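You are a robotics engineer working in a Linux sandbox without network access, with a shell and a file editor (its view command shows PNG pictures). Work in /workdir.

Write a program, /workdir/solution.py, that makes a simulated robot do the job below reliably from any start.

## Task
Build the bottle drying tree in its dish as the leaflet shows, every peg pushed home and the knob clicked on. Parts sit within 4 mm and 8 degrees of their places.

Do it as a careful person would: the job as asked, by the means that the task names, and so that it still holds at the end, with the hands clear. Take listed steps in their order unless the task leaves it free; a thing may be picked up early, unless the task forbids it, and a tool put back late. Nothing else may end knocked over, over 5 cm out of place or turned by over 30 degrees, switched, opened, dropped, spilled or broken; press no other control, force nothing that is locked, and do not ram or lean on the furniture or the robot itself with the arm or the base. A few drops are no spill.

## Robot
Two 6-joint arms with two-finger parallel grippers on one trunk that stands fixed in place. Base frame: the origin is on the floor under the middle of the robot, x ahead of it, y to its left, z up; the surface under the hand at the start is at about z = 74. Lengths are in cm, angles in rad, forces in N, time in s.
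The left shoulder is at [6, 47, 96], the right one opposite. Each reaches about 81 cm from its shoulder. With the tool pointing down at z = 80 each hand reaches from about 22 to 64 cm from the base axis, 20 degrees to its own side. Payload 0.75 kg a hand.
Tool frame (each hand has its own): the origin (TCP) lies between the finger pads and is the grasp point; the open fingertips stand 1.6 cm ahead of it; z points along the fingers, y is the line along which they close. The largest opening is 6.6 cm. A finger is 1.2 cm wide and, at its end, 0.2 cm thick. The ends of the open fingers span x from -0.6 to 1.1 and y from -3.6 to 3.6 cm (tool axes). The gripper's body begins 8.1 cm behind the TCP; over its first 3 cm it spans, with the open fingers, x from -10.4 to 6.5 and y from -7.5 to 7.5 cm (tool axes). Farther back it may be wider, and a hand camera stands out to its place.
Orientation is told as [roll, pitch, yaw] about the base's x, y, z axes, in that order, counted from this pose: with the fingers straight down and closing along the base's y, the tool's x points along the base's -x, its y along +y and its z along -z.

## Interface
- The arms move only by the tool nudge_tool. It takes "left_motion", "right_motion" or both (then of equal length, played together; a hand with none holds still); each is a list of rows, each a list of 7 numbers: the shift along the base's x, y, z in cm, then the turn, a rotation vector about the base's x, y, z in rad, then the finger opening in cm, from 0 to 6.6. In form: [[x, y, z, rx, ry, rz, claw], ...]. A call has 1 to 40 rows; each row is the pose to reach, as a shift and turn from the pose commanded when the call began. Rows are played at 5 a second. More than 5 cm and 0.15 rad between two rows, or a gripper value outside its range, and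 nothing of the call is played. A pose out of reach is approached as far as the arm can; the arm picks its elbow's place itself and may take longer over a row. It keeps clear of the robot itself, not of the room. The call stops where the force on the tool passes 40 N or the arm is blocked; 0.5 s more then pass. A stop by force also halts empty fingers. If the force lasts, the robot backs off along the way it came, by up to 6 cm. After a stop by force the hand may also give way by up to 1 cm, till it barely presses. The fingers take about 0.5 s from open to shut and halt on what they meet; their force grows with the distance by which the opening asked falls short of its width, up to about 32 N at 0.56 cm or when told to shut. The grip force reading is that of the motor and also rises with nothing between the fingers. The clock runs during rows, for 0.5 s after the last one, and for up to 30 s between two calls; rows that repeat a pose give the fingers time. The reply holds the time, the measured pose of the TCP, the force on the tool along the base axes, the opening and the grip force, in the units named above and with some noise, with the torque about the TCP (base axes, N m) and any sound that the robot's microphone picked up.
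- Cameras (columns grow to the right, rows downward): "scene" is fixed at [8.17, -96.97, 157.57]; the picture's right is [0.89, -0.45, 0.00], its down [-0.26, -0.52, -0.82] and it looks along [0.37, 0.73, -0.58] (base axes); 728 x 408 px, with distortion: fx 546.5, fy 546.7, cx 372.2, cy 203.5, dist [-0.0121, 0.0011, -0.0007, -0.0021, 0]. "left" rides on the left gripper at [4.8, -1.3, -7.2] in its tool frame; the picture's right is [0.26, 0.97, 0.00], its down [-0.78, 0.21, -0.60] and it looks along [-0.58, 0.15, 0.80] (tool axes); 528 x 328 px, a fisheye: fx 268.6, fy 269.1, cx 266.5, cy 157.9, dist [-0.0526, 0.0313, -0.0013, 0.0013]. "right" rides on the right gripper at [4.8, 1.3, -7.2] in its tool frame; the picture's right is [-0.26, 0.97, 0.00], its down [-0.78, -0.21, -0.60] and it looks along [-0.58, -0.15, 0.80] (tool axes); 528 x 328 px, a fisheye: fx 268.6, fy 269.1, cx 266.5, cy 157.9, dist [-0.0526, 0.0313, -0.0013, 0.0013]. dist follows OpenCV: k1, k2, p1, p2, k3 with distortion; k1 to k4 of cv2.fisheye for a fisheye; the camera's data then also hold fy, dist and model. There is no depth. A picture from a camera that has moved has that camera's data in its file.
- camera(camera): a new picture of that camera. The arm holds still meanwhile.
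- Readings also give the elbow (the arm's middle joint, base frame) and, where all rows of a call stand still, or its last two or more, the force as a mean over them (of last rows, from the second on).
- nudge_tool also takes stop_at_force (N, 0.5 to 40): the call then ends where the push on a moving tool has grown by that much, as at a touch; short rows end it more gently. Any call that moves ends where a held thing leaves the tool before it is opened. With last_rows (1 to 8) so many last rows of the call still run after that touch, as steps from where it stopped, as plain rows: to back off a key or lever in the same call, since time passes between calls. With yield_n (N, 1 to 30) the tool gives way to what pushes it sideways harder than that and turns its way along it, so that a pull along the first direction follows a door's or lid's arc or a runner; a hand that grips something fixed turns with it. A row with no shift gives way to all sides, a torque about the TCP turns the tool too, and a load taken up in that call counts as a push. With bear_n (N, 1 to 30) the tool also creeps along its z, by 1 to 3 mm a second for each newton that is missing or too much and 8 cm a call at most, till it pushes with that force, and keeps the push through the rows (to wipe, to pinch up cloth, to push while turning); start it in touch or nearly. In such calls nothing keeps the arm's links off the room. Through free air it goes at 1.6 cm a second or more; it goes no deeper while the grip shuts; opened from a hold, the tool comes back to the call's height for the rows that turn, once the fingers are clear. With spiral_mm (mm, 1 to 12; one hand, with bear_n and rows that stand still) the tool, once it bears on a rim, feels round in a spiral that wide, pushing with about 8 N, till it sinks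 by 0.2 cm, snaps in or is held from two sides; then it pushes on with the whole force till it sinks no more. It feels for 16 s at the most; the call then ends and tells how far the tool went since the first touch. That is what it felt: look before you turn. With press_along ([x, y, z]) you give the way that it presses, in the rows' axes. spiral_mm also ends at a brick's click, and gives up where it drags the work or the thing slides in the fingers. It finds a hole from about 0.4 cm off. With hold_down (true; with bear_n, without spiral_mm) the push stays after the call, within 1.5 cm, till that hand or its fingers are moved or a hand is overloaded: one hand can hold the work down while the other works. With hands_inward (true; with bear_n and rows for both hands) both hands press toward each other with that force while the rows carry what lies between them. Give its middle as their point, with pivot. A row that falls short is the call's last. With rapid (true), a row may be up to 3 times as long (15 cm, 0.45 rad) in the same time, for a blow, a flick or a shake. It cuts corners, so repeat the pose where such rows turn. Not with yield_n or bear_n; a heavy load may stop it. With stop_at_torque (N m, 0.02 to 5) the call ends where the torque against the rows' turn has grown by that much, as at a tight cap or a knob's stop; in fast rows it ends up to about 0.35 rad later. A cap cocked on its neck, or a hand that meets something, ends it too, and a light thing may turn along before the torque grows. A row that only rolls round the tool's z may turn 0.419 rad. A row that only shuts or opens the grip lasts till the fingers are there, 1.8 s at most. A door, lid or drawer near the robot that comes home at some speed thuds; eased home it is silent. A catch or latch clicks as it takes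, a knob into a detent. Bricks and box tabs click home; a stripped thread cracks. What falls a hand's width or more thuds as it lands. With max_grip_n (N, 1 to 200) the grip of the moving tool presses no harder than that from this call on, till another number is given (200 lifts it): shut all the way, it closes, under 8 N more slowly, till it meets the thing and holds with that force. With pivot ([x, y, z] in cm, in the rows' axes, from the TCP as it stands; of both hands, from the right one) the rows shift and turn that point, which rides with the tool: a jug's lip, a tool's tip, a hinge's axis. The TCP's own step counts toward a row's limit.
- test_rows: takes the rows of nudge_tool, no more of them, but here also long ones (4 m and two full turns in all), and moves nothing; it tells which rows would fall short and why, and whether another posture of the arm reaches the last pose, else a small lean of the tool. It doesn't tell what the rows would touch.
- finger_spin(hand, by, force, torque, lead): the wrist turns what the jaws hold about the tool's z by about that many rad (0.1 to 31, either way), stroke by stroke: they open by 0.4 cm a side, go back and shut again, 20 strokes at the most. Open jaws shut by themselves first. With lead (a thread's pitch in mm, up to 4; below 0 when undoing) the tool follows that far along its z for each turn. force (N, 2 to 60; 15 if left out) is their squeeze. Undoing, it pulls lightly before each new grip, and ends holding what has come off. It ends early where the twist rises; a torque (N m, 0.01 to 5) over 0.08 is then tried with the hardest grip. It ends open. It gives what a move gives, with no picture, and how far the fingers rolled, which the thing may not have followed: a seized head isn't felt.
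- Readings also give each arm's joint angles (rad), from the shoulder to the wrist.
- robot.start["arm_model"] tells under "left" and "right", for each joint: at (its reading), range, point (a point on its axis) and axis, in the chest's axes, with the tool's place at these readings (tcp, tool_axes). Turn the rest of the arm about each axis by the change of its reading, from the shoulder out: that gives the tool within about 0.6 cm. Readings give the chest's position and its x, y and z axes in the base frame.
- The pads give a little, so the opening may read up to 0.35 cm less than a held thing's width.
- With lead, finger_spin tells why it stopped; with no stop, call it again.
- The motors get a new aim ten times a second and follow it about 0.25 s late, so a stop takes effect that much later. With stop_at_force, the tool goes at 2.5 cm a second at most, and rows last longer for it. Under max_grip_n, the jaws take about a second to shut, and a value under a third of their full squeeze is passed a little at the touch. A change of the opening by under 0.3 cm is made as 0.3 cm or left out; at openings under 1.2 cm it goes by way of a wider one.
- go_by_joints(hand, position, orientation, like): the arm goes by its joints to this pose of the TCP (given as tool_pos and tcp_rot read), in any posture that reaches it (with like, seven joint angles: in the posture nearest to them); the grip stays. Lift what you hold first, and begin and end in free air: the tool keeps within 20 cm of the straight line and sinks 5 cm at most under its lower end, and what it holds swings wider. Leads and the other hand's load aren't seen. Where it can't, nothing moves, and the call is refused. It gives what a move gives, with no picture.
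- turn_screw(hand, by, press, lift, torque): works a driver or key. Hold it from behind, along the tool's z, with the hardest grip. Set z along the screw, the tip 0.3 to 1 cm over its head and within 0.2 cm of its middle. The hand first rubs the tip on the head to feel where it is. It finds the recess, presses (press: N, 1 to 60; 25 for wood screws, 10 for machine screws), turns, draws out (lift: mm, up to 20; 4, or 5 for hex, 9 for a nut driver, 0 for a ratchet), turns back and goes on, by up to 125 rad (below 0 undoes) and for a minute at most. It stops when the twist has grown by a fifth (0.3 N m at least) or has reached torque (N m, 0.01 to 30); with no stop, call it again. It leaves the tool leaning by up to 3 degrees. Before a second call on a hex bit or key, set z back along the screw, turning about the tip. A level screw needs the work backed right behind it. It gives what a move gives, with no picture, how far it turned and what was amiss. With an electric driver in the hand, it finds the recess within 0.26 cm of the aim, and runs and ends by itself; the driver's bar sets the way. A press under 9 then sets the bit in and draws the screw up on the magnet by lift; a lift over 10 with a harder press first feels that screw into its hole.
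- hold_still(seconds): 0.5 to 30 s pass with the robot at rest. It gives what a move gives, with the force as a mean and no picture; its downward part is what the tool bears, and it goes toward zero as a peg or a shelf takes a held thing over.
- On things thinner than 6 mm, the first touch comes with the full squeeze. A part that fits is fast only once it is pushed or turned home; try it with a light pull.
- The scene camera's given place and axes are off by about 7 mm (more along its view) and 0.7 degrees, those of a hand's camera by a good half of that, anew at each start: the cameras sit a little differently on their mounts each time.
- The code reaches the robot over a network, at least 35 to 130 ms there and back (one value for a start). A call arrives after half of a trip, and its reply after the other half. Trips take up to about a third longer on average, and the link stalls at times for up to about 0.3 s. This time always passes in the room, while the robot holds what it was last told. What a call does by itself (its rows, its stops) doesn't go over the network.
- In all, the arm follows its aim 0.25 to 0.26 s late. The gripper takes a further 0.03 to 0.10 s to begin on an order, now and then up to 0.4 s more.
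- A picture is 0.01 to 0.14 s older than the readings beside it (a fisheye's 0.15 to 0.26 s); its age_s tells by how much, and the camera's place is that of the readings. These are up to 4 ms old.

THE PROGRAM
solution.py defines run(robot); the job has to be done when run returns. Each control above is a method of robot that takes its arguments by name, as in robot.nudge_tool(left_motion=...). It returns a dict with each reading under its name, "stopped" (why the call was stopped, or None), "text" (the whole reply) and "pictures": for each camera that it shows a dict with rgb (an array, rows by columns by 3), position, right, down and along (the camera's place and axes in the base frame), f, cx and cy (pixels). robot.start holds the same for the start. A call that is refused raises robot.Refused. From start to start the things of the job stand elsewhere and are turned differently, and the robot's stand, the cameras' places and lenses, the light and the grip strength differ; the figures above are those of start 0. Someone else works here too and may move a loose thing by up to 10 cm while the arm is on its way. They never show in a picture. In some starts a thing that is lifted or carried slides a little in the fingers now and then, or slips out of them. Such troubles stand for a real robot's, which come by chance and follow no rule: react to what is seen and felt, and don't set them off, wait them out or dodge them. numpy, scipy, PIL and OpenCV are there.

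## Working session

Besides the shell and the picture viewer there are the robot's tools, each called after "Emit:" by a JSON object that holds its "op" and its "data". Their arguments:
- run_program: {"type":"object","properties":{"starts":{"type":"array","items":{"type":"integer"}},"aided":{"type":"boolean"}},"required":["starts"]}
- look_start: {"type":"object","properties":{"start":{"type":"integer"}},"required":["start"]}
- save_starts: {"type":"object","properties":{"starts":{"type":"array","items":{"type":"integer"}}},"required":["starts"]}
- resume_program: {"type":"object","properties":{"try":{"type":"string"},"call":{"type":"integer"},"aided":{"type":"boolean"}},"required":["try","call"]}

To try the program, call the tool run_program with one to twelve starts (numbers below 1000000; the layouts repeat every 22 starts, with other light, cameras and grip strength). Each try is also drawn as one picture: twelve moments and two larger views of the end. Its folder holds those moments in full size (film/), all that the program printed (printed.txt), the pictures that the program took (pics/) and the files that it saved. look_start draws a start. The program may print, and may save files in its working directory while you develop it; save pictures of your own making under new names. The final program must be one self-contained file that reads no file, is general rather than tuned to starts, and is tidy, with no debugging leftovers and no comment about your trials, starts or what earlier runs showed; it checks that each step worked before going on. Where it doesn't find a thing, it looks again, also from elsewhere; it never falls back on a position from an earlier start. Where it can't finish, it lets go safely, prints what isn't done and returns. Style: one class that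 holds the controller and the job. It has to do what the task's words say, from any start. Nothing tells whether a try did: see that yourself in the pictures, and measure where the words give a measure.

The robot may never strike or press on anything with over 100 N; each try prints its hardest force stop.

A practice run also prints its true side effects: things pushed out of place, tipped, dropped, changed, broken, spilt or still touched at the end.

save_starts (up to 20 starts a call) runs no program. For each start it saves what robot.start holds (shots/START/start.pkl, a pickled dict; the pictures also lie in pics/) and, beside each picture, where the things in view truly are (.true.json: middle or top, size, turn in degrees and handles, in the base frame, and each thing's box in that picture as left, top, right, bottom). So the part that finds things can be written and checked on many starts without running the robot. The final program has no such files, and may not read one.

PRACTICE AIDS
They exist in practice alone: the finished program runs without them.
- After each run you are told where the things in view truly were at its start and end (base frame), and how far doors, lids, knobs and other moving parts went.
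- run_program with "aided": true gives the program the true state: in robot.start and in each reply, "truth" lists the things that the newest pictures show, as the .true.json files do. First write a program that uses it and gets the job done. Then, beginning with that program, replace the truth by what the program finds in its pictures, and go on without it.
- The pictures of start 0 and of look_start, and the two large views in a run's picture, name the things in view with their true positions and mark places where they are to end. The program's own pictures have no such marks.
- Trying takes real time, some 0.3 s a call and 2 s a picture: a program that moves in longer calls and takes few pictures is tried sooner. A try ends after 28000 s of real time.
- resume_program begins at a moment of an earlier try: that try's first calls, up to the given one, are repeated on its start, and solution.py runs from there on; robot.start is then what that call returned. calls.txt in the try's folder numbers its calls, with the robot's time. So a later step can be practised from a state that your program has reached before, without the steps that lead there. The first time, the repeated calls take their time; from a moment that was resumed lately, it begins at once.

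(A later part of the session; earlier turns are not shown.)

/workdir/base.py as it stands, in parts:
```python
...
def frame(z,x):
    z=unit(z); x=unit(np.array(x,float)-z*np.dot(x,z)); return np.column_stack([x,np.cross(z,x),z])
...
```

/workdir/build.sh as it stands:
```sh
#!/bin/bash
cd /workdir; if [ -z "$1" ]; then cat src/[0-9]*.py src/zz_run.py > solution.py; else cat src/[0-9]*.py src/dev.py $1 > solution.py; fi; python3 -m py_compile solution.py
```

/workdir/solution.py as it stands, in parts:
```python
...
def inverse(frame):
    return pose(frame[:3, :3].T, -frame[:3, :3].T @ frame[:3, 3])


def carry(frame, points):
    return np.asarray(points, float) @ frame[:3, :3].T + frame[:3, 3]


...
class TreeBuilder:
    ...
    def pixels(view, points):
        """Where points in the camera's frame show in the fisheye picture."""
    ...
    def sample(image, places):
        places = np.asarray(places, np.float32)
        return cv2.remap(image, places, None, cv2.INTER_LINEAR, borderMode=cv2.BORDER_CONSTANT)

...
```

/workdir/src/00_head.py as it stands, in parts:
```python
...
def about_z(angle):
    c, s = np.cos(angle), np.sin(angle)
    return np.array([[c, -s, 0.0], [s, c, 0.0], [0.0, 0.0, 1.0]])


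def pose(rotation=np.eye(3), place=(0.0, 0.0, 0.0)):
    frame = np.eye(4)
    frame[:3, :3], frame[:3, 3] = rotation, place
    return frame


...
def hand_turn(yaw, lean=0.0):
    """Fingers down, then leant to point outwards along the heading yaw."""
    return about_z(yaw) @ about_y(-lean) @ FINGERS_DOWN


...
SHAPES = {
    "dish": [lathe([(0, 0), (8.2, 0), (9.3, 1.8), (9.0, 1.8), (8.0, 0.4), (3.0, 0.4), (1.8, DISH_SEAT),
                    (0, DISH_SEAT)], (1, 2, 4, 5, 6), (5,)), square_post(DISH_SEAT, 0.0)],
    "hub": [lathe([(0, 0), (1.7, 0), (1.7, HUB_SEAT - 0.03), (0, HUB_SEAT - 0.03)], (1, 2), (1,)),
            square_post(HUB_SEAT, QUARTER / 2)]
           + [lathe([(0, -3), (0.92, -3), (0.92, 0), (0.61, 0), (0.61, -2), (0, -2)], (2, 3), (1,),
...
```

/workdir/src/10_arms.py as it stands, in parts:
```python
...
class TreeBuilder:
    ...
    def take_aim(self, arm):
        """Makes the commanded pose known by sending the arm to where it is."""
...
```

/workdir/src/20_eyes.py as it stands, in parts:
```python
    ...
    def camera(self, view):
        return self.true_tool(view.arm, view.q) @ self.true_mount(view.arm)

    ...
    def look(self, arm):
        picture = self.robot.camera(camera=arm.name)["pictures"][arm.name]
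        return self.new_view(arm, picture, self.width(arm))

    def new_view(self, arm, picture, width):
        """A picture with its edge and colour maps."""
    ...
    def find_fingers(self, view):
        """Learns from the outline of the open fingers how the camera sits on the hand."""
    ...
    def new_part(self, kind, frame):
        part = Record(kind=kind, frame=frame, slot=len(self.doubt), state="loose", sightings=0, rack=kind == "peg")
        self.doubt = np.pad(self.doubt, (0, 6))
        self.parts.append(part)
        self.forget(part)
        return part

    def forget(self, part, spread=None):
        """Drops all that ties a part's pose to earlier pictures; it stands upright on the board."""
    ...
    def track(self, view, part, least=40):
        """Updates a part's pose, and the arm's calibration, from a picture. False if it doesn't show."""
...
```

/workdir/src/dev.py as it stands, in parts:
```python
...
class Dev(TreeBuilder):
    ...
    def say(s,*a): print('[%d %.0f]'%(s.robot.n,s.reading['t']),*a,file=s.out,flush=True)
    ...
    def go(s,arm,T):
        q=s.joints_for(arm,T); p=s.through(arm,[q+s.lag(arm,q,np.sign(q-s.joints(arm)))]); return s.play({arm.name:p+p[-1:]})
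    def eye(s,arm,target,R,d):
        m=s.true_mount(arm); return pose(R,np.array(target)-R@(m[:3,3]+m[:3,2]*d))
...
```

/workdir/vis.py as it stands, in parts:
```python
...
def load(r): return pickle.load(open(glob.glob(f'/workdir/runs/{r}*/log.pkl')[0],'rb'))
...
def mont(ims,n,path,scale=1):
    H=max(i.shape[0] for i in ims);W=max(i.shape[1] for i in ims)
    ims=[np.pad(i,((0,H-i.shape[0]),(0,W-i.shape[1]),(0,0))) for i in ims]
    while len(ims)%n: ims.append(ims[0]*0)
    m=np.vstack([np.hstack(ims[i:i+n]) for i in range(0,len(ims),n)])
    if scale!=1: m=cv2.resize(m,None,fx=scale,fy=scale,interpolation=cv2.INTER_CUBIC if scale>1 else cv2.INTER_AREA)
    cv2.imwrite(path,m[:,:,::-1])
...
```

View /workdir/v/a.png

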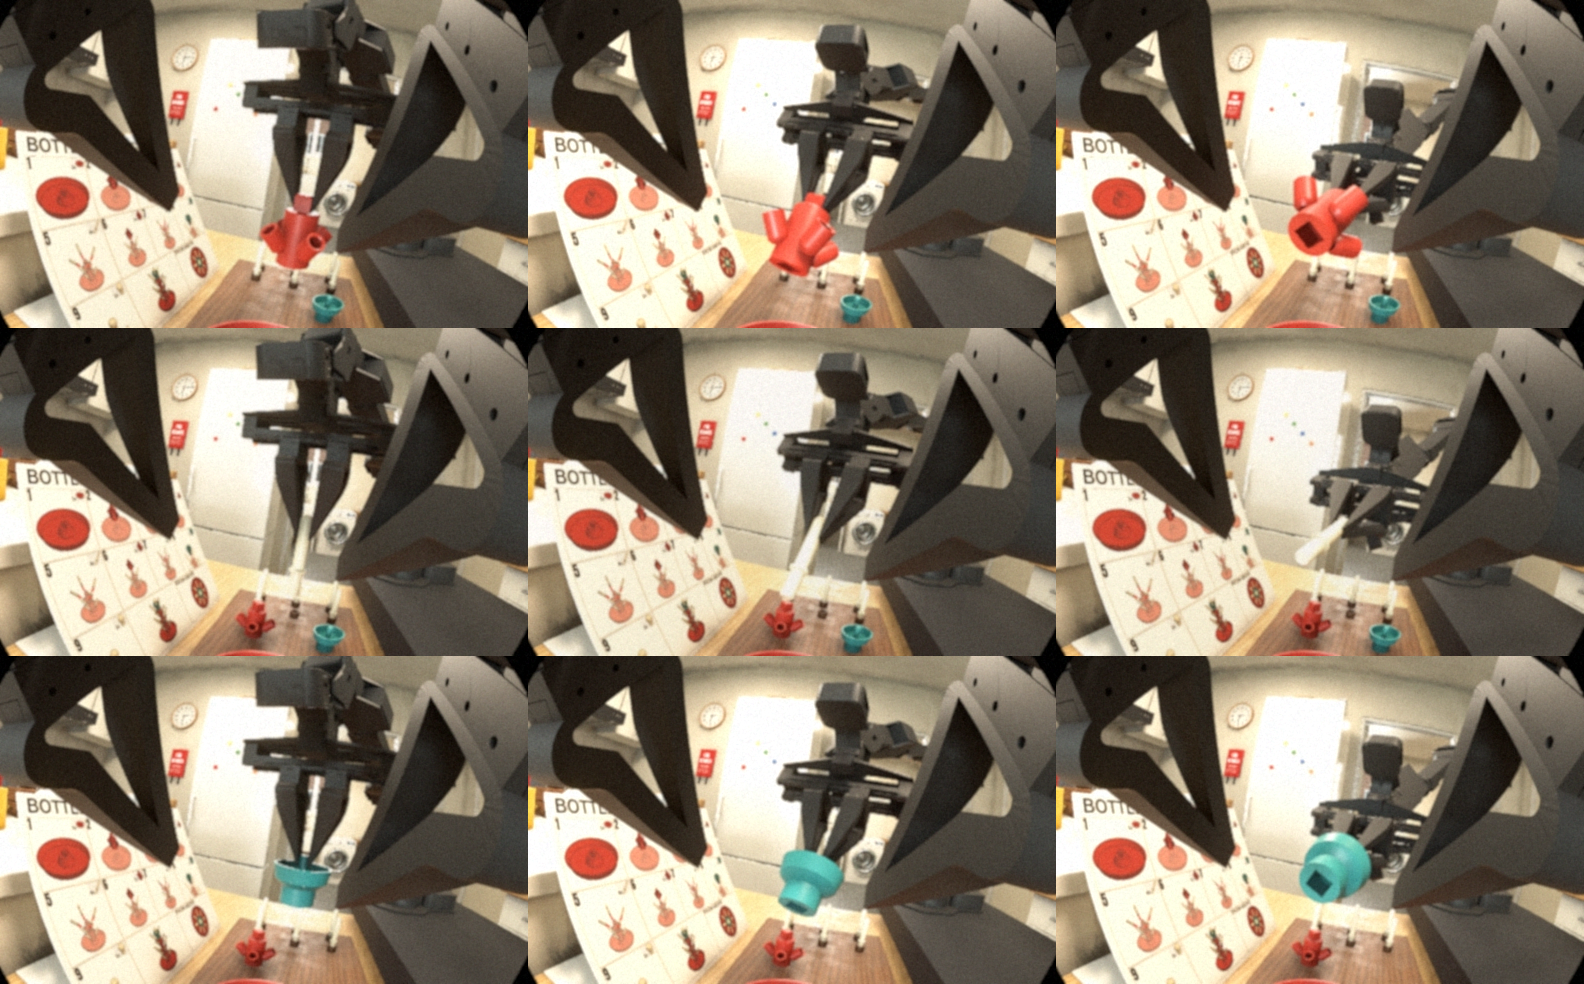

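View /workdir/v/b.png

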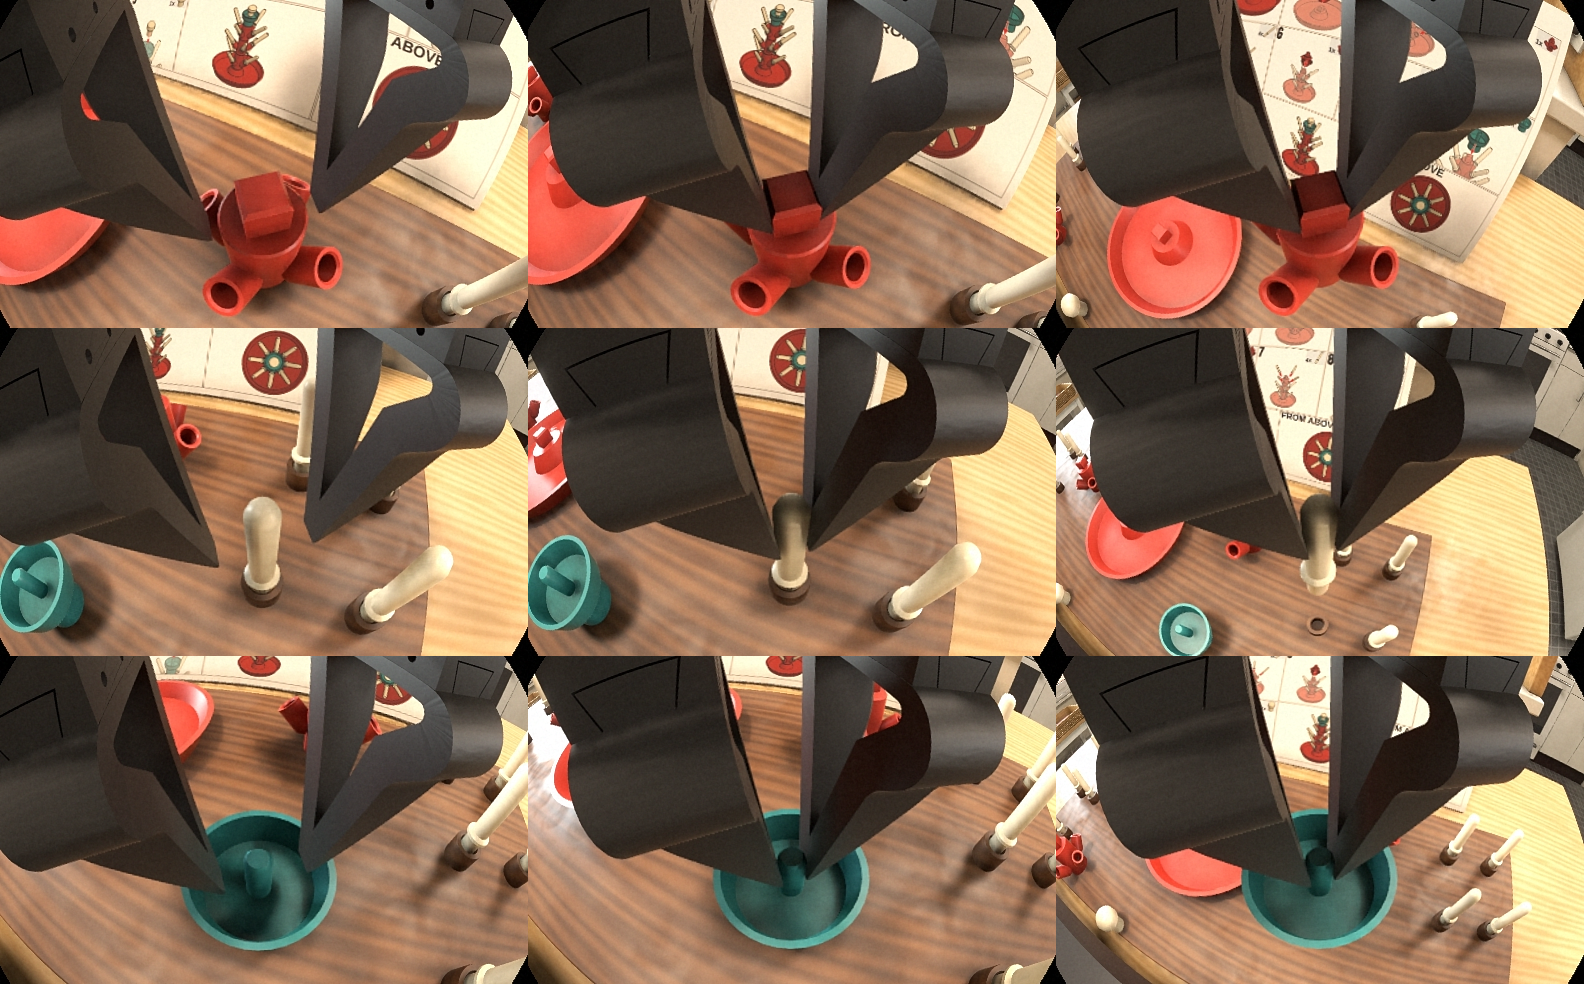

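```bash
cd /workdir; python3 -c "
import pickle,vis,numpy as np
L=pickle.load(open('runs/006_start13/log.pkl','rb'))
ims=[o['pictures']['left']['rgb'][::-1,::-1][160:290,220:350] for n,c,k,o in L if c=='camera' and 'tag' in k]
vis.mont(ims,3,'v/a.png',3.6)
"; sed -n 1,200p geo.py
```

```text
import numpy as np,cv2
from base import *
class Lathe:
    """solid of revolution; prof runs from the axis at the bottom outwards, up and back in"""
    def __init__(s,prof,rings,sil=None,o=(0,0,0),A=np.eye(3)):
        s.prof=np.array(prof,float); s.rings=np.array(rings,float).reshape(-1,2); s.o=np.array(o,float); s.A=A
        s.z0=s.prof[:,1].min()-.1; s.mask=None
        s.sil=range(len(prof)-1) if sil is None else sil
    def inside(s,P):
        if s.mask is None:
            poly=np.vstack([s.prof,s.prof[::-1]*[-1,1]]); g=np.round((poly+[.2,-s.z0])*50).astype(np.int32)
            m=np.zeros((g[:,1].max()+5,g[:,0].max()+5),np.uint8); cv2.fillPoly(m,[g],1)
            s.mask=cv2.erode(m,np.ones((3,3),np.uint8))[:,10:]>0
        Q=(P-s.o)@s.A
        i=np.clip(((Q[...,2]-s.z0)*50+.5).astype(int),0,s.mask.shape[0]-1); j=np.minimum((np.hypot(Q[...,0],Q[...,1])*50+.5).astype(int),s.mask.shape[1]-1)
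        return s.mask[i,j]
    def edges(s,c,step,counts=None):
        c=(c-s.o)@s.A; P=[];T=[]; rho=np.hypot(c[0],c[1]); a0=np.arctan2(c[1],c[0]); cn=[]
        def cnt(n):
            cn.append(n if counts is None else counts[len(cn)]); return cn[-1]
        for r,z in s.rings:
            a=np.linspace(0,2*np.pi,cnt(max(10,int(2*np.pi*r/step))),endpoint=False)
            P.append(np.c_[r*np.cos(a),r*np.sin(a),a*0+z]); T.append(np.c_[-np.sin(a),np.cos(a),a*0])
        for k in s.sil:
            (r0,z0),(r1,z1)=s.prof[k],s.prof[k+1]; L=np.hypot(r1-r0,z1-z0); nr,nz=(z1-z0)/L,(r0-r1)/L
            x=(nr*r0+nz*(z0-c[2]))/(nr*rho+1e-12); n=cnt(0 if abs(x)>.95 else max(1,int(L/step)))
            if n==0: continue
            u=(np.arange(n)+.5)/n; r=r0+u*(r1-r0); z=z0+u*(z1-z0)
            for a in a0+np.array([-1,1])*np.arccos(np.clip(x,-1,1)):
                P.append(np.c_[r*np.cos(a),r*np.sin(a),z]); T.append(np.tile([-nz*np.cos(a),-nz*np.sin(a),nr],(n,1)))
        return np.vstack(P)@s.A.T+s.o,np.vstack(T)@s.A.T,cn
class Post:
    def __init__(s,h,z0,z1,ch,yaw): s.h,s.z0,s.z1,s.ch,s.A=h,z0,z1,ch,Rz(yaw)
    def inside(s,P):
        Q=P@s.A; m=np.maximum(abs(Q[...,0]),abs(Q[...,1]))
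        return (m<s.h-.02)&(Q[...,2]>s.z0-.1)&(Q[...,2]<s.z1-.02)&(m+Q[...,2]<s.h+s.z1-s.ch-.03)
    def edges(s,c,step,counts=None):
        P=[];T=[];h=s.h; n=max(2,int(1.5/step)); u=((np.arange(n)+.5)/n)[:,None]
        for k in range(4):
            A=s.A@Rz(k*np.pi/2); t=h-s.ch
            for a,b in [([h,-h,s.z0],[h,h,s.z0]),([h,h,s.z0],[h,h,s.z1-s.ch]),([h,-h,s.z1-s.ch],[h,h,s.z1-s.ch]),([t,-t,s.z1],[t,t,s.z1])]:
                a,b=A@a,A@b; P.append(a+u*(b-a)); T.append(np.tile(unit(b-a),(n,1)))
        return np.vstack(P),np.vstack(T),None
def proj(P,Xc):
    """camera coordinates to pixels"""
    x,y,z=Xc[...,0],Xc[...,1],Xc[...,2]; k=P['dist']
    if P['model']=='fisheye':
        r=np.hypot(x,y)+1e-9; t=np.arctan2(r,z); q=t*t; f=t*(1+q*(k[0]+q*(k[1]+q*(k[2]+q*k[3]))))/r; x,y=x*f,y*f
    else:
        x,y=x/z,y/z; q=x*x+y*y; f=1+q*(k[0]+q*(k[1]+q*k[4])); x,y=x*f+2*k[2]*x*y+k[3]*(q+2*x*x),y*f+k[2]*(q+2*y*y)+2*k[3]*x*y
    return np.stack([P['f']*x+P['cx'],P['fy']*y+P['cy']],-1)
def camR(P):
    u,_,v=np.linalg.svd(np.column_stack([P['right'],P['down'],P['along']])); return u@v
MARCH=np.r_[.08,.16,.26,np.arange(.4,4,.14),np.arange(4,9,.3)]
def visible(pts,c,solids):
    d=c-pts; d/=np.linalg.norm(d,axis=1)[:,None]; Q=pts[:,None]+d[:,None]*MARCH[:,None]
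    hid=np.zeros(len(pts),bool)
    for s in solids: hid|=s.inside(Q).any(1)
    return ~hid
def hub(g):
    r,H,a=g['r'],g['H'],g['ang']; S=[Lathe([(0,0),(r,0),(r,H),(0,H)],[(r,0),(r,H)],[1]),Post(g['h'],H,7.0,g['ch'],np.pi/4)]
    for k in range(4):
        A=Rz(k*np.pi/2); ro,ri=g['ro'],g['ri']
        S.append(Lathe([(0,-3.),(ro,-3.),(ro,0),(ri,0),(ri,-2),(0,-2)],[(ro,0),(ri,0)],[1],A@[g['mr'],0,g['mz']],A@Ry(a)))
    return S
def dish(g):
    p=[(0,0),(g['rb'],0),(9.3,g['zr']),(g['rin'],g['zr']),(g['rf'],g['zf']),(g['rc'],g['zf']),(g['rt'],g['zt']),(0,g['zt'])]
    return [Lathe(p,p[1:7],[1,5]),Post(g['h'],g['zt'],4.2,g['ch'],0)]
def peg(g):
    r=g['r']; top=[(r*np.cos(a),8.2-r+r*np.sin(a)) for a in np.linspace(0,np.pi/2,7)]
    p=[(0,0),(g['rp'],0),(g['rp'],g['z0']),(g['rc'],g['z0']),(g['rc'],g['z1']),(r,g['z1'])]+top
    return [Lathe(p,[p[3],p[4]],[1,3,5,6,7,8,9,10]),Lathe([(g['hi'],0),(g['ho'],0),(g['ho'],g['hz']),(g['hi'],g['hz']),(g['hi'],0)],[(g['ho'],0),(g['ho'],g['hz'])],[1])]
def cup(g):
    p=[(0,0),(g['rb'],0),(g['rb'],g['zb']),(g['r1'],g['zb']),(2.9,g['zr']),(g['rin'],g['zr']),(g['rf'],g['zf']),(g['rp'],g['zf']),(g['rp'],4.8-g['ch']),(g['rp']-g['ch'],4.8),(0,4.8)]
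    return [Lathe(p,[p[i] for i in (1,3,4,5,6,7,9)],[1,3,7])]
def knob(g):
    top=[(g['r']*np.cos(a),g['zc']+g['rz']*np.sin(a)) for a in np.linspace(-.85,np.pi/2,17)]
    p=[(0,0),(g['rs'],0),(g['rs'],top[0][1])]+top
    return [Lathe(p,[p[1]],[1]+list(range(3,18)))]
G=dict(hub=dict(r=1.6,H=5.5,ang=.78,h=.75,ch=.12,ro=.85,ri=.57,mr=3.35,mz=3.6),
 dish=dict(rb=8.5,zr=1.8,rin=9.,rf=8.2,zf=.4,rc=2.8,rt=1.8,zt=2.7,h=.75,ch=.12),
 peg=dict(r=.6,rp=.53,z0=2.2,z1=2.5,rc=.85,hi=.65,ho=.95,hz=1.4),
 cup=dict(rb=1.6,zb=2.,r1=2.4,zr=4.,rin=2.65,rf=2.2,zf=2.3,rp=.45,ch=.1),
 knob=dict(r=1.4,rz=1.4,zc=2.6,rs=.9))
MK=dict(hub=hub,dish=dish,peg=peg,cup=cup,knob=knob)
def grad(P):
    if 'g' not in P:
        im=cv2.GaussianBlur(P['rgb'].astype(np.float32),(0,0),.6)
        P['g']=im
    return P['g']
def search(P,uv,n,rng,bias=1.):
    o=np.arange(-rng-1,rng+1.01,.5); t=np.c_[-n[:,1],n[:,0]]; v=0
    for k in(-1,0,1):
        q=(uv[:,None]+t[:,None]*k+n[:,None]*o[:,None]).astype(np.float32)
        v=v+cv2.remap(grad(P),q[...,0],q[...,1],cv2.INTER_LINEAR,borderMode=cv2.BORDER_REPLICATE)/3
    g=np.linalg.norm(v[:,2:]-v[:,:-2],axis=2); o=o[1:-1]
    pk=(g[:,1:-1]>=g[:,2:])&(g[:,1:-1]>g[:,:-2]); sc=np.sqrt(g[:,1:-1])*pk*np.exp(-.5*bias*(o[1:-1]/rng)**2*2)
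    j=sc.argmax(1)+1; i=np.arange(len(j)); a,b,c=g[i,j-1],g[i,j],g[i,j+1]
    return o[j]+.25*(a-c)/np.minimum(a-2*b+c,-1e-6),np.where(sc.max(1)>0,b,0)
def model_pts(S,c,step,counts=None):
    e=[s.edges(c,step,None if counts is None else counts[i]) for i,s in enumerate(S)]
    return np.vstack([x[0] for x in e]),np.vstack([x[1] for x in e]),[x[2] for x in e]
def measure(P,S,R,t,rng,step=.15):
    """R,t object pose in camera"""
    c=-R.T@t; X,T,cn=model_pts(S,c,step); v=visible(X,c,S)
    uv=proj(P,X@R.T+t); d=proj(P,(X+.02*T)@R.T+t)-uv; L=np.linalg.norm(d,axis=1)+1e-9; n=np.c_[-d[:,1],d[:,0]]/L[:,None]
    H,W=P['rgb'].shape[:2]; v&=(uv>4).all(1)&(uv[:,0]<W-5)&(uv[:,1]<H-5)
    if 'fm' in P: v[v]&=~P['fm'][uv[v,1].astype(int),uv[v,0].astype(int)]
    if v.sum()<5: return None
    off,g=search(P,uv[v],n[v],rng)
    return dict(v=v,X=X[v],uv=uv[v],n=n[v],tgt=uv[v]+n[v]*off[:,None],w=np.clip((g-3)/12,0,1),cn=cn,off=off)
def fitpose(P,S,R,t,rngs=(10,7,5,3,2,2),sr=.1,st=1.):
    Ra,ta=R,t
    for rng in rngs:
        m=measure(P,S,R,t,rng)
        if m is None: break
        for it in range(3):
            Y=m['X']@R.T; uv=proj(P,Y+t); r=((m['tgt']-uv)*m['n']).sum(1)
            Jt=np.stack([((proj(P,Y+t+e*1e-3)-uv)*m['n']).sum(1)*1e3 for e in np.eye(3)],1); J=np.c_[np.cross(Y,Jt),Jt]
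            w=m['w']/(1+(r/(rng/4))**2)/(rng/2)**2; Wp=np.diag([sr**-2]*3+[st**-2]*3)
            d=np.linalg.solve(J.T@(J*w[:,None])+Wp,J.T@(w*r)+Wp@np.r_[lg(Ra@R.T),ta-t]); R=rv(d[:3])@R; t=t+d[3:]
    return R,t,m
def draw(P,ms,r=70,k=3.4):
    uv=np.vstack([m['uv'] for m in ms]); c=(uv.min(0)+uv.max(0))/2; r=max(r,(uv.max(0)-uv.min(0)).max()/2+5); k=k*70/r
    M=np.array([[-k,0,k*(c[0]+r)],[0,-k,k*(c[1]+r)]]); n=int(round(2*r*k))
    im=cv2.warpAffine(P['rgb'],M,(n,n),flags=cv2.INTER_CUBIC)
    for p in uv: cv2.circle(im,tuple(int(x) for x in np.round(M@[*p,1])),1,(0,255,0),-1)
    return im
```

View /workdir/v/a.png

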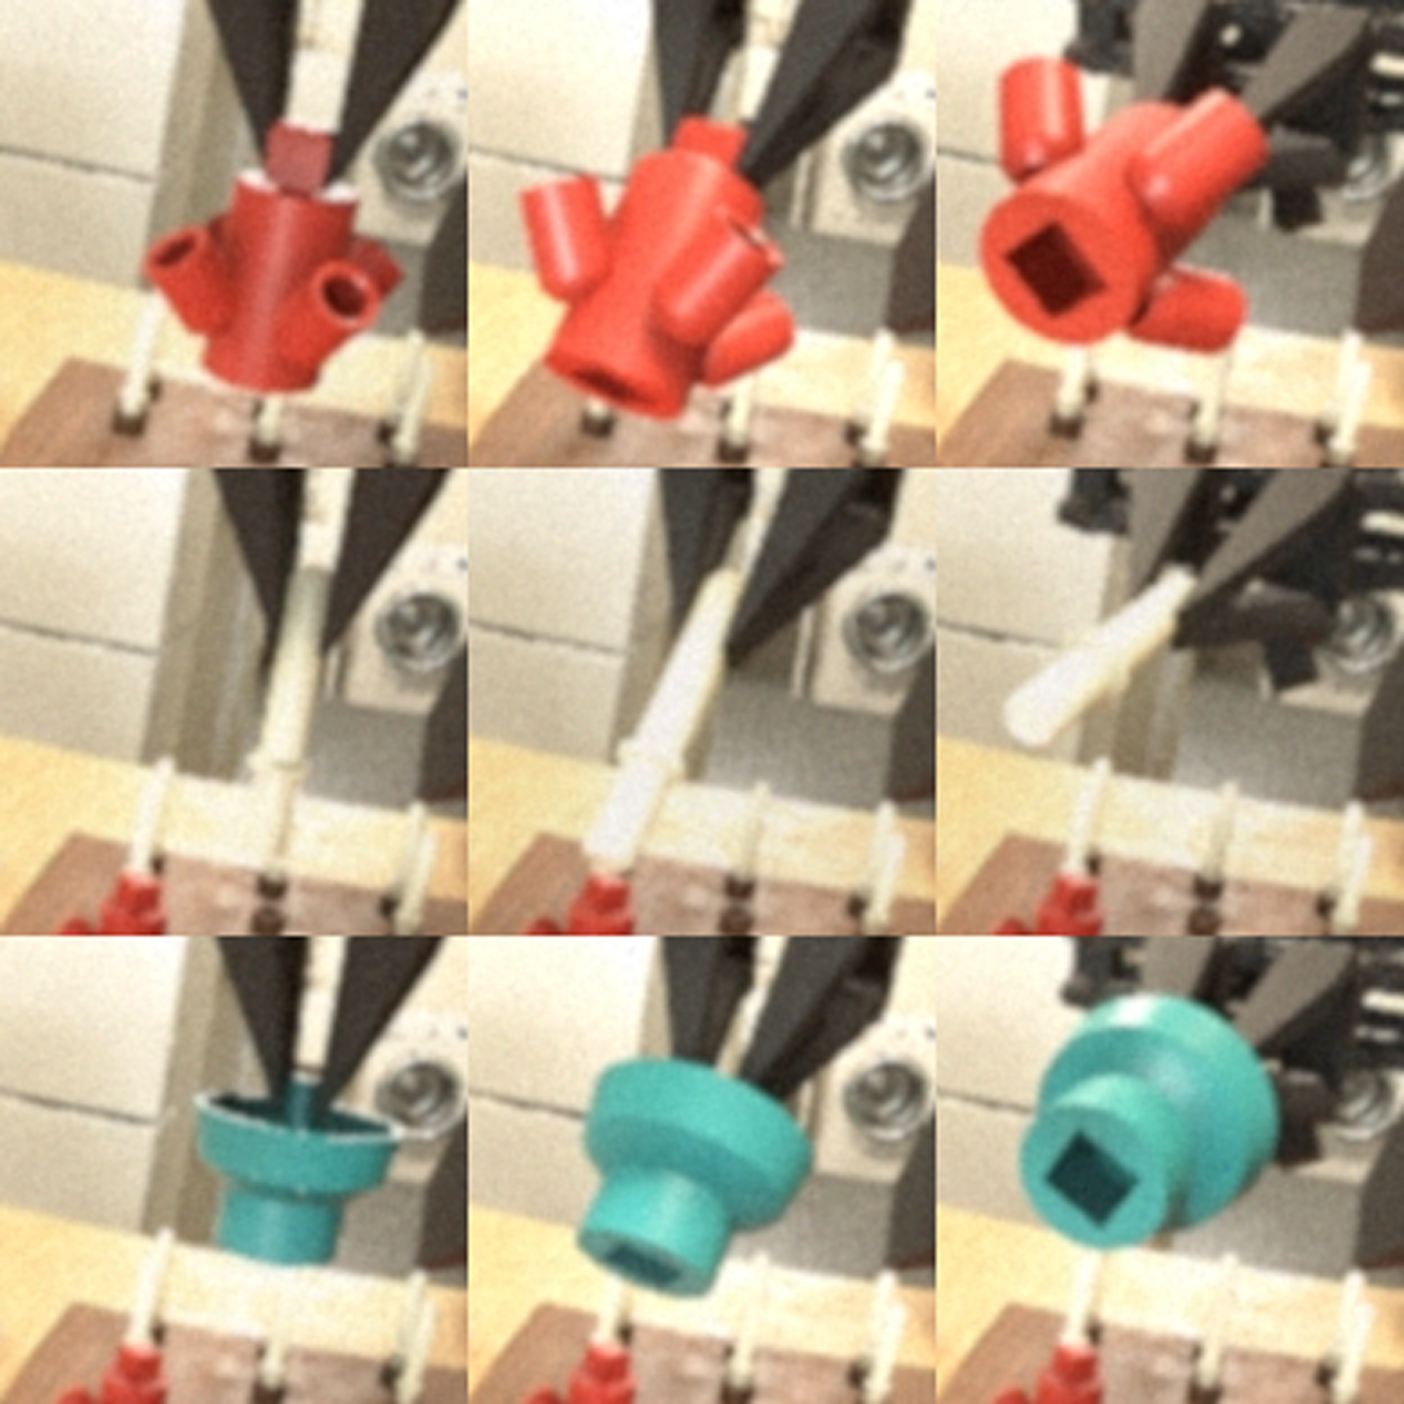

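```bash
cd /workdir
python3 - <<E
import json,glob,pickle,numpy as np
for n in range(20):
    T={}
    for f in glob.glob(f'shots/{n}/**/*.true.json',recursive=True):
        d=json.load(open(f))
        for t in (d if isinstance(d,list) else d['things']):
            T[(t['name'],round(t['centre'][0]),round(t['centre'][1]))]=t
    s=''
    for k in ('dish','hub','cup','knob'):
        s+=' '+k[0]+':'+' '.join('(%.0f,%.0f,%.0f)'%(*t['centre'][:2],t['yaw']) for t in T.values() if t['name'].endswith(k))
    P=np.array([t['centre'][:2] for t in T.values() if t['name'].endswith('peg')])
    print(n,'xc',P[:,0].max()-6,s)
E
cat > x2.py <<E
def job(s):
    L,R=s.arms['left'],s.arms['right']
    for a in (L,R):
        s.say(s.find_fingers(s.new_view(a,s.robot.start['pictures'][a.name],6.6)),a.errors[12:18]); s.take_aim(a)
    for t in s.robot.start['truth']:
        k=t['name'].split()[-1]
        if k not in SHAPES: continue
        p=s.new_part(k,pose(about_z(np.radians(t['yaw'])),[*t['centre'][:2],75])); s.forget(p,[.003,.003,.02,.05,.05,.02])
    V=[]
    def see(a,kinds=('hub','peg')):
        v=s.look(a); V.append(v)
        for k in kinds:
            for p in s.parts:
                if p.kind==k and p.state=='loose' and np.linalg.norm(p.frame[:3,3]-s.camera(v)[:3,3])<32: s.track(v,p)
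        return v
    s.go(L,pose(hand_turn(-.3),[33,30,104]))
    s.go(R,pose(hand_turn(.3),[33,-22,96]));see(R)
    s.go(R,pose(hand_turn(.9),[33,-14,92]));see(R)
    s.go(R,pose(hand_turn(0),[33,-24,90]));see(R)
    for tgt,views in (([37,-1,77],[(.9,0,20),(.3,0,17),(1.5,0,17),(.9,.4,17),(1.2,.7,18),(2.2,0,18),(.9,-.3,16)]),([28.2,-18,78],[(.6,0,16),(1.2,.3,17),(.2,.3,17)]),([22,5,77],[(1.6,0,18),(1.3,.2,18)])):
        for yaw,lean,d in views:
            s.go(R,s.eye(R,tgt,hand_turn(yaw,lean),d));see(R)
    pickle.dump([(v.lens,s.camera(v),v.clear) for v in V],open('views.pkl','wb'))
    s.say(R.errors)
E
./build.sh x2.py
```

```text
0 xc 52.3  d:(50,-4,-78) h:(56,17,88) (56,-22,-90) (44,14,-105) c: k:
1 xc 52.9  d:(52,10,-91) h:(56,27,-174) (56,-8,-91) (36,15,-70) c: k:
2 xc 57.5  d:(57,5,-91) h:(60,24,95) (40,-14,-17) (41,22,115) c: k:
3 xc 51.4  d:(51,2,-90) h:(54,18,163) (56,-15,-90) (34,6,126) c: k:
4 xc 37.0  d:(37,9,-90) h:(42,26,-90) (42,-8,-90) (23,25,3) c: k:
5 xc 47.3  d:(47,0,-90) h:(51,22,-1) (52,-17,-90) (32,17,-41) c: k:
6 xc 42.7  d:(43,-12,-90) h:(42,9,-17) (39,-33,-82) (26,-4,36) c: k:
7 xc 51.7  d:(54,5,9) h:(54,25,-171) (47,-14,-42) (35,21,-28) c: k:
8 xc 48.0  d:(47,-9,-89) h:(51,9,-89) (31,-24,-102) (31,10,48) c:(33,-13,-119) k:
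9 xc 51.7  d:(55,-10,180) h:(56,8,-90) (52,-29,30) (39,11,64) c: k:
10 xc 48.2  d:(48,-4,-89) h:(52,17,-84) (31,-5,-65) (31,8,169) c: k:
11 xc 57.0  d:(57,-1,-90) h:(61,18,47) (62,-18,-90) (50,20,79) c: k:
12 xc 42.3  d:(42,1,-89) h:(46,20,11) (25,-16,-43) (26,-4,79) c: k:
13 xc 37.0  d:(37,-1,-90) h:(40,15,-114) (42,-18,-90) (23,19,15) c: k:
14 xc 41.9  d:(42,-4,-90) h:(46,13,-90) (46,-22,-90) (36,15,-170) c: k:
15 xc 57.5  d:(51,-1,-97) h:(62,16,-93) (62,-18,-90) (46,16,-89) c: k:
16 xc 52.2  d:(52,-11,-90) h:(56,6,-90) (57,-32,106) (46,5,11) c: k:
17 xc 47.0  d:(47,-11,-90) h:(44,10,36) (52,-28,-90) (31,3,48) c: k:
18 xc 52.4  d:(52,-10,-91) h:(51,8,83) (56,-28,-91) (38,10,45) c: k:
19 xc 57.0  d:(47,3,10) h:(60,22,141) (61,-16,-76) (45,20,161) c: k:
```

Emit:
{"op": "run_program", "data": {"starts": [13], "aided": true}}

```text
start 13: the program ran to its end; ended at 43 s after 33 calls; force stops 0; side effects: none; picture: runs/007_start13/film.png
truly, at the start (base frame, cm): bottle tree dish middle [37.0, -1.0, 77.1], turned -90.0 degrees; bottle tree hub middle [39.6, 15.2, 78.5], turned -114.0 degrees; bottle peg middle [26.0, 27.5, 79.1], turned -90.0 degrees; bottle peg middle [34.5, 27.5, 79.1], turned -90.0 degrees; bottle peg middle [43.0, 27.5, 79.1], turned -90.0 degrees; bottle peg middle [26.0, 33.5, 79.1], turned -90.0 degrees; bottle tree hub middle [41.5, -18.5, 78.5], turned -90.0 degrees; bottle peg middle [34.5, 33.5, 79.1], turned -90.0 degrees; bottle peg middle [43.0, 33.5, 79.1], turned -90.0 degrees; bottle peg middle [26.0, -29.5, 79.1], turned -90.0 degrees; bottle peg middle [34.5, -29.5, 79.1], turned -90.0 degrees; bottle tree hub middle [23.4, 18.9, 78.5], turned 15.0 degrees; bottle peg middle [43.0, -29.5, 79.1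], turned -90.0 degrees; bottle peg middle [26.0, -35.5, 79.1], turned -90.0 degrees; bottle peg middle [34.5, -35.5, 79.1], turned -90.0 degrees; bottle peg middle [43.0, -35.5, 79.1], turned -90.0 degrees
truly, at the end (base frame, cm): bottle tree dish middle [37.0, -1.0, 77.1], turned -90.0 degrees; bottle tree hub middle [39.6, 15.2, 78.5], turned -114.0 degrees; bottle peg middle [26.0, 27.5, 79.1], turned -90.0 degrees; bottle peg middle [34.5, 27.5, 79.1], turned -90.0 degrees; bottle peg middle [43.0, 27.5, 79.1], turned -90.0 degrees; bottle peg middle [26.0, 33.5, 79.1], turned -90.0 degrees; bottle tree hub middle [41.5, -18.5, 78.5], turned -90.0 degrees; bottle peg middle [34.5, 33.5, 79.1], turned -90.0 degrees; bottle peg middle [43.0, 33.5, 79.1], turned -90.0 degrees; bottle peg middle [26.0, -29.5, 79.1], turned -90.0 degrees; bottle peg middle [34.5, -29.5, 79.1], turned -90.0 degrees; bottle tree hub middle [23.4, 18.9, 78.5], turned 15.0 degrees; bottle peg middle [43.0, -29.5, 79.1], turned -90.0 degrees; bottle peg middle [26.0, -35.5, 79.1], turned -90.0 degrees; bottle peg middle [34.5, -35.5, 79.1], turned -90.0 degrees; bottle peg middle [43.0, -35.5, 79.1], turned -90.0 degrees
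```

```bash
cd /workdir; cat > cal8.py <<E
import pickle,numpy as np,cv2,vis
exec(open('solution.py').read())
V=pickle.load(open('runs/007_start13/views.pkl','rb'))
B=TreeBuilder
def hough(c,rs,zs,idx):
    out=[]
    a=np.linspace(0,2*np.pi,120,endpoint=False)
    tot=0
    for i in idx:
        lens,cam,clear=V[i]; v=Record(lens=lens)
        im=np.log(cv2.GaussianBlur(lens['rgb'].astype(np.float32),(0,0),.6)+12)
        g=np.sqrt((cv2.Sobel(im,-1,1,0)**2+cv2.Sobel(im,-1,0,1)**2).sum(2))
        g=np.minimum(g,1.0)*clear
        H=np.zeros((len(zs),len(rs)))
        for j,z in enumerate(zs):
            P=np.stack([c[0]+rs[:,None]*np.cos(a),c[1]+rs[:,None]*np.sin(a),75+z+0*rs[:,None]*a],-1)
            uv=B.pixels(v,carry(inverse(cam),P)); H[j]=B.sample(g,uv).sum(1)/np.maximum(B.sample(clear,uv).sum(1),30)
        tot=tot+H
    return tot/len(idx)
ims=[]
for c,rm,zm,idx in (((37,-1),10,4.5,range(3,10)),((28.17,-18),3.5,5.2,range(10,13))):
    H=hough(c,np.arange(0,rm,.02),np.arange(-.2,zm,.02),idx)
    im=cv2.applyColorMap((np.clip((H-np.percentile(H,20))/(H.max()-np.percentile(H,20)),0,1)*255).astype(np.uint8)[::-1],cv2.COLORMAP_TURBO)[...,::-1]
    im=cv2.resize(im,None,fx=2,fy=2)
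    for r in range(int(rm)+1): im[::4,r*100-1]=255
    for z in range(int(zm)+1): im[-20-z*100,::4]=255
    ims.append(im)
vis.mont(ims,2,'v/a.png')
vis.mont([v[0]['rgb'][::-1,::-1] for v in V[3:]],3,'v/b.png')
E
python3 cal8.py; tail -3 runs/007*/dev.txt
```

```text
[32 43]   !! None {'right hand out of reach, approached as far as the arm can': "row 1 (row 1: the arm would meet the robot's body; short by 2.1 cm and 0.105 rad)"}
[33 43]   track r hub 78 True n 198 sh 0.92 su 4.6 [ 41.49 -18.52  74.98] yaw -90.0 tilt 0.3 d [ 0.  0. -0.]
[33 43] [-0.   -0.   -0.    0.01  0.01  0.02  0.   -0.    0.   -0.    0.    0.   -0.    0.    0.01 -0.28 -0.03  0.05  0.28 -0.11 -0.13]
```

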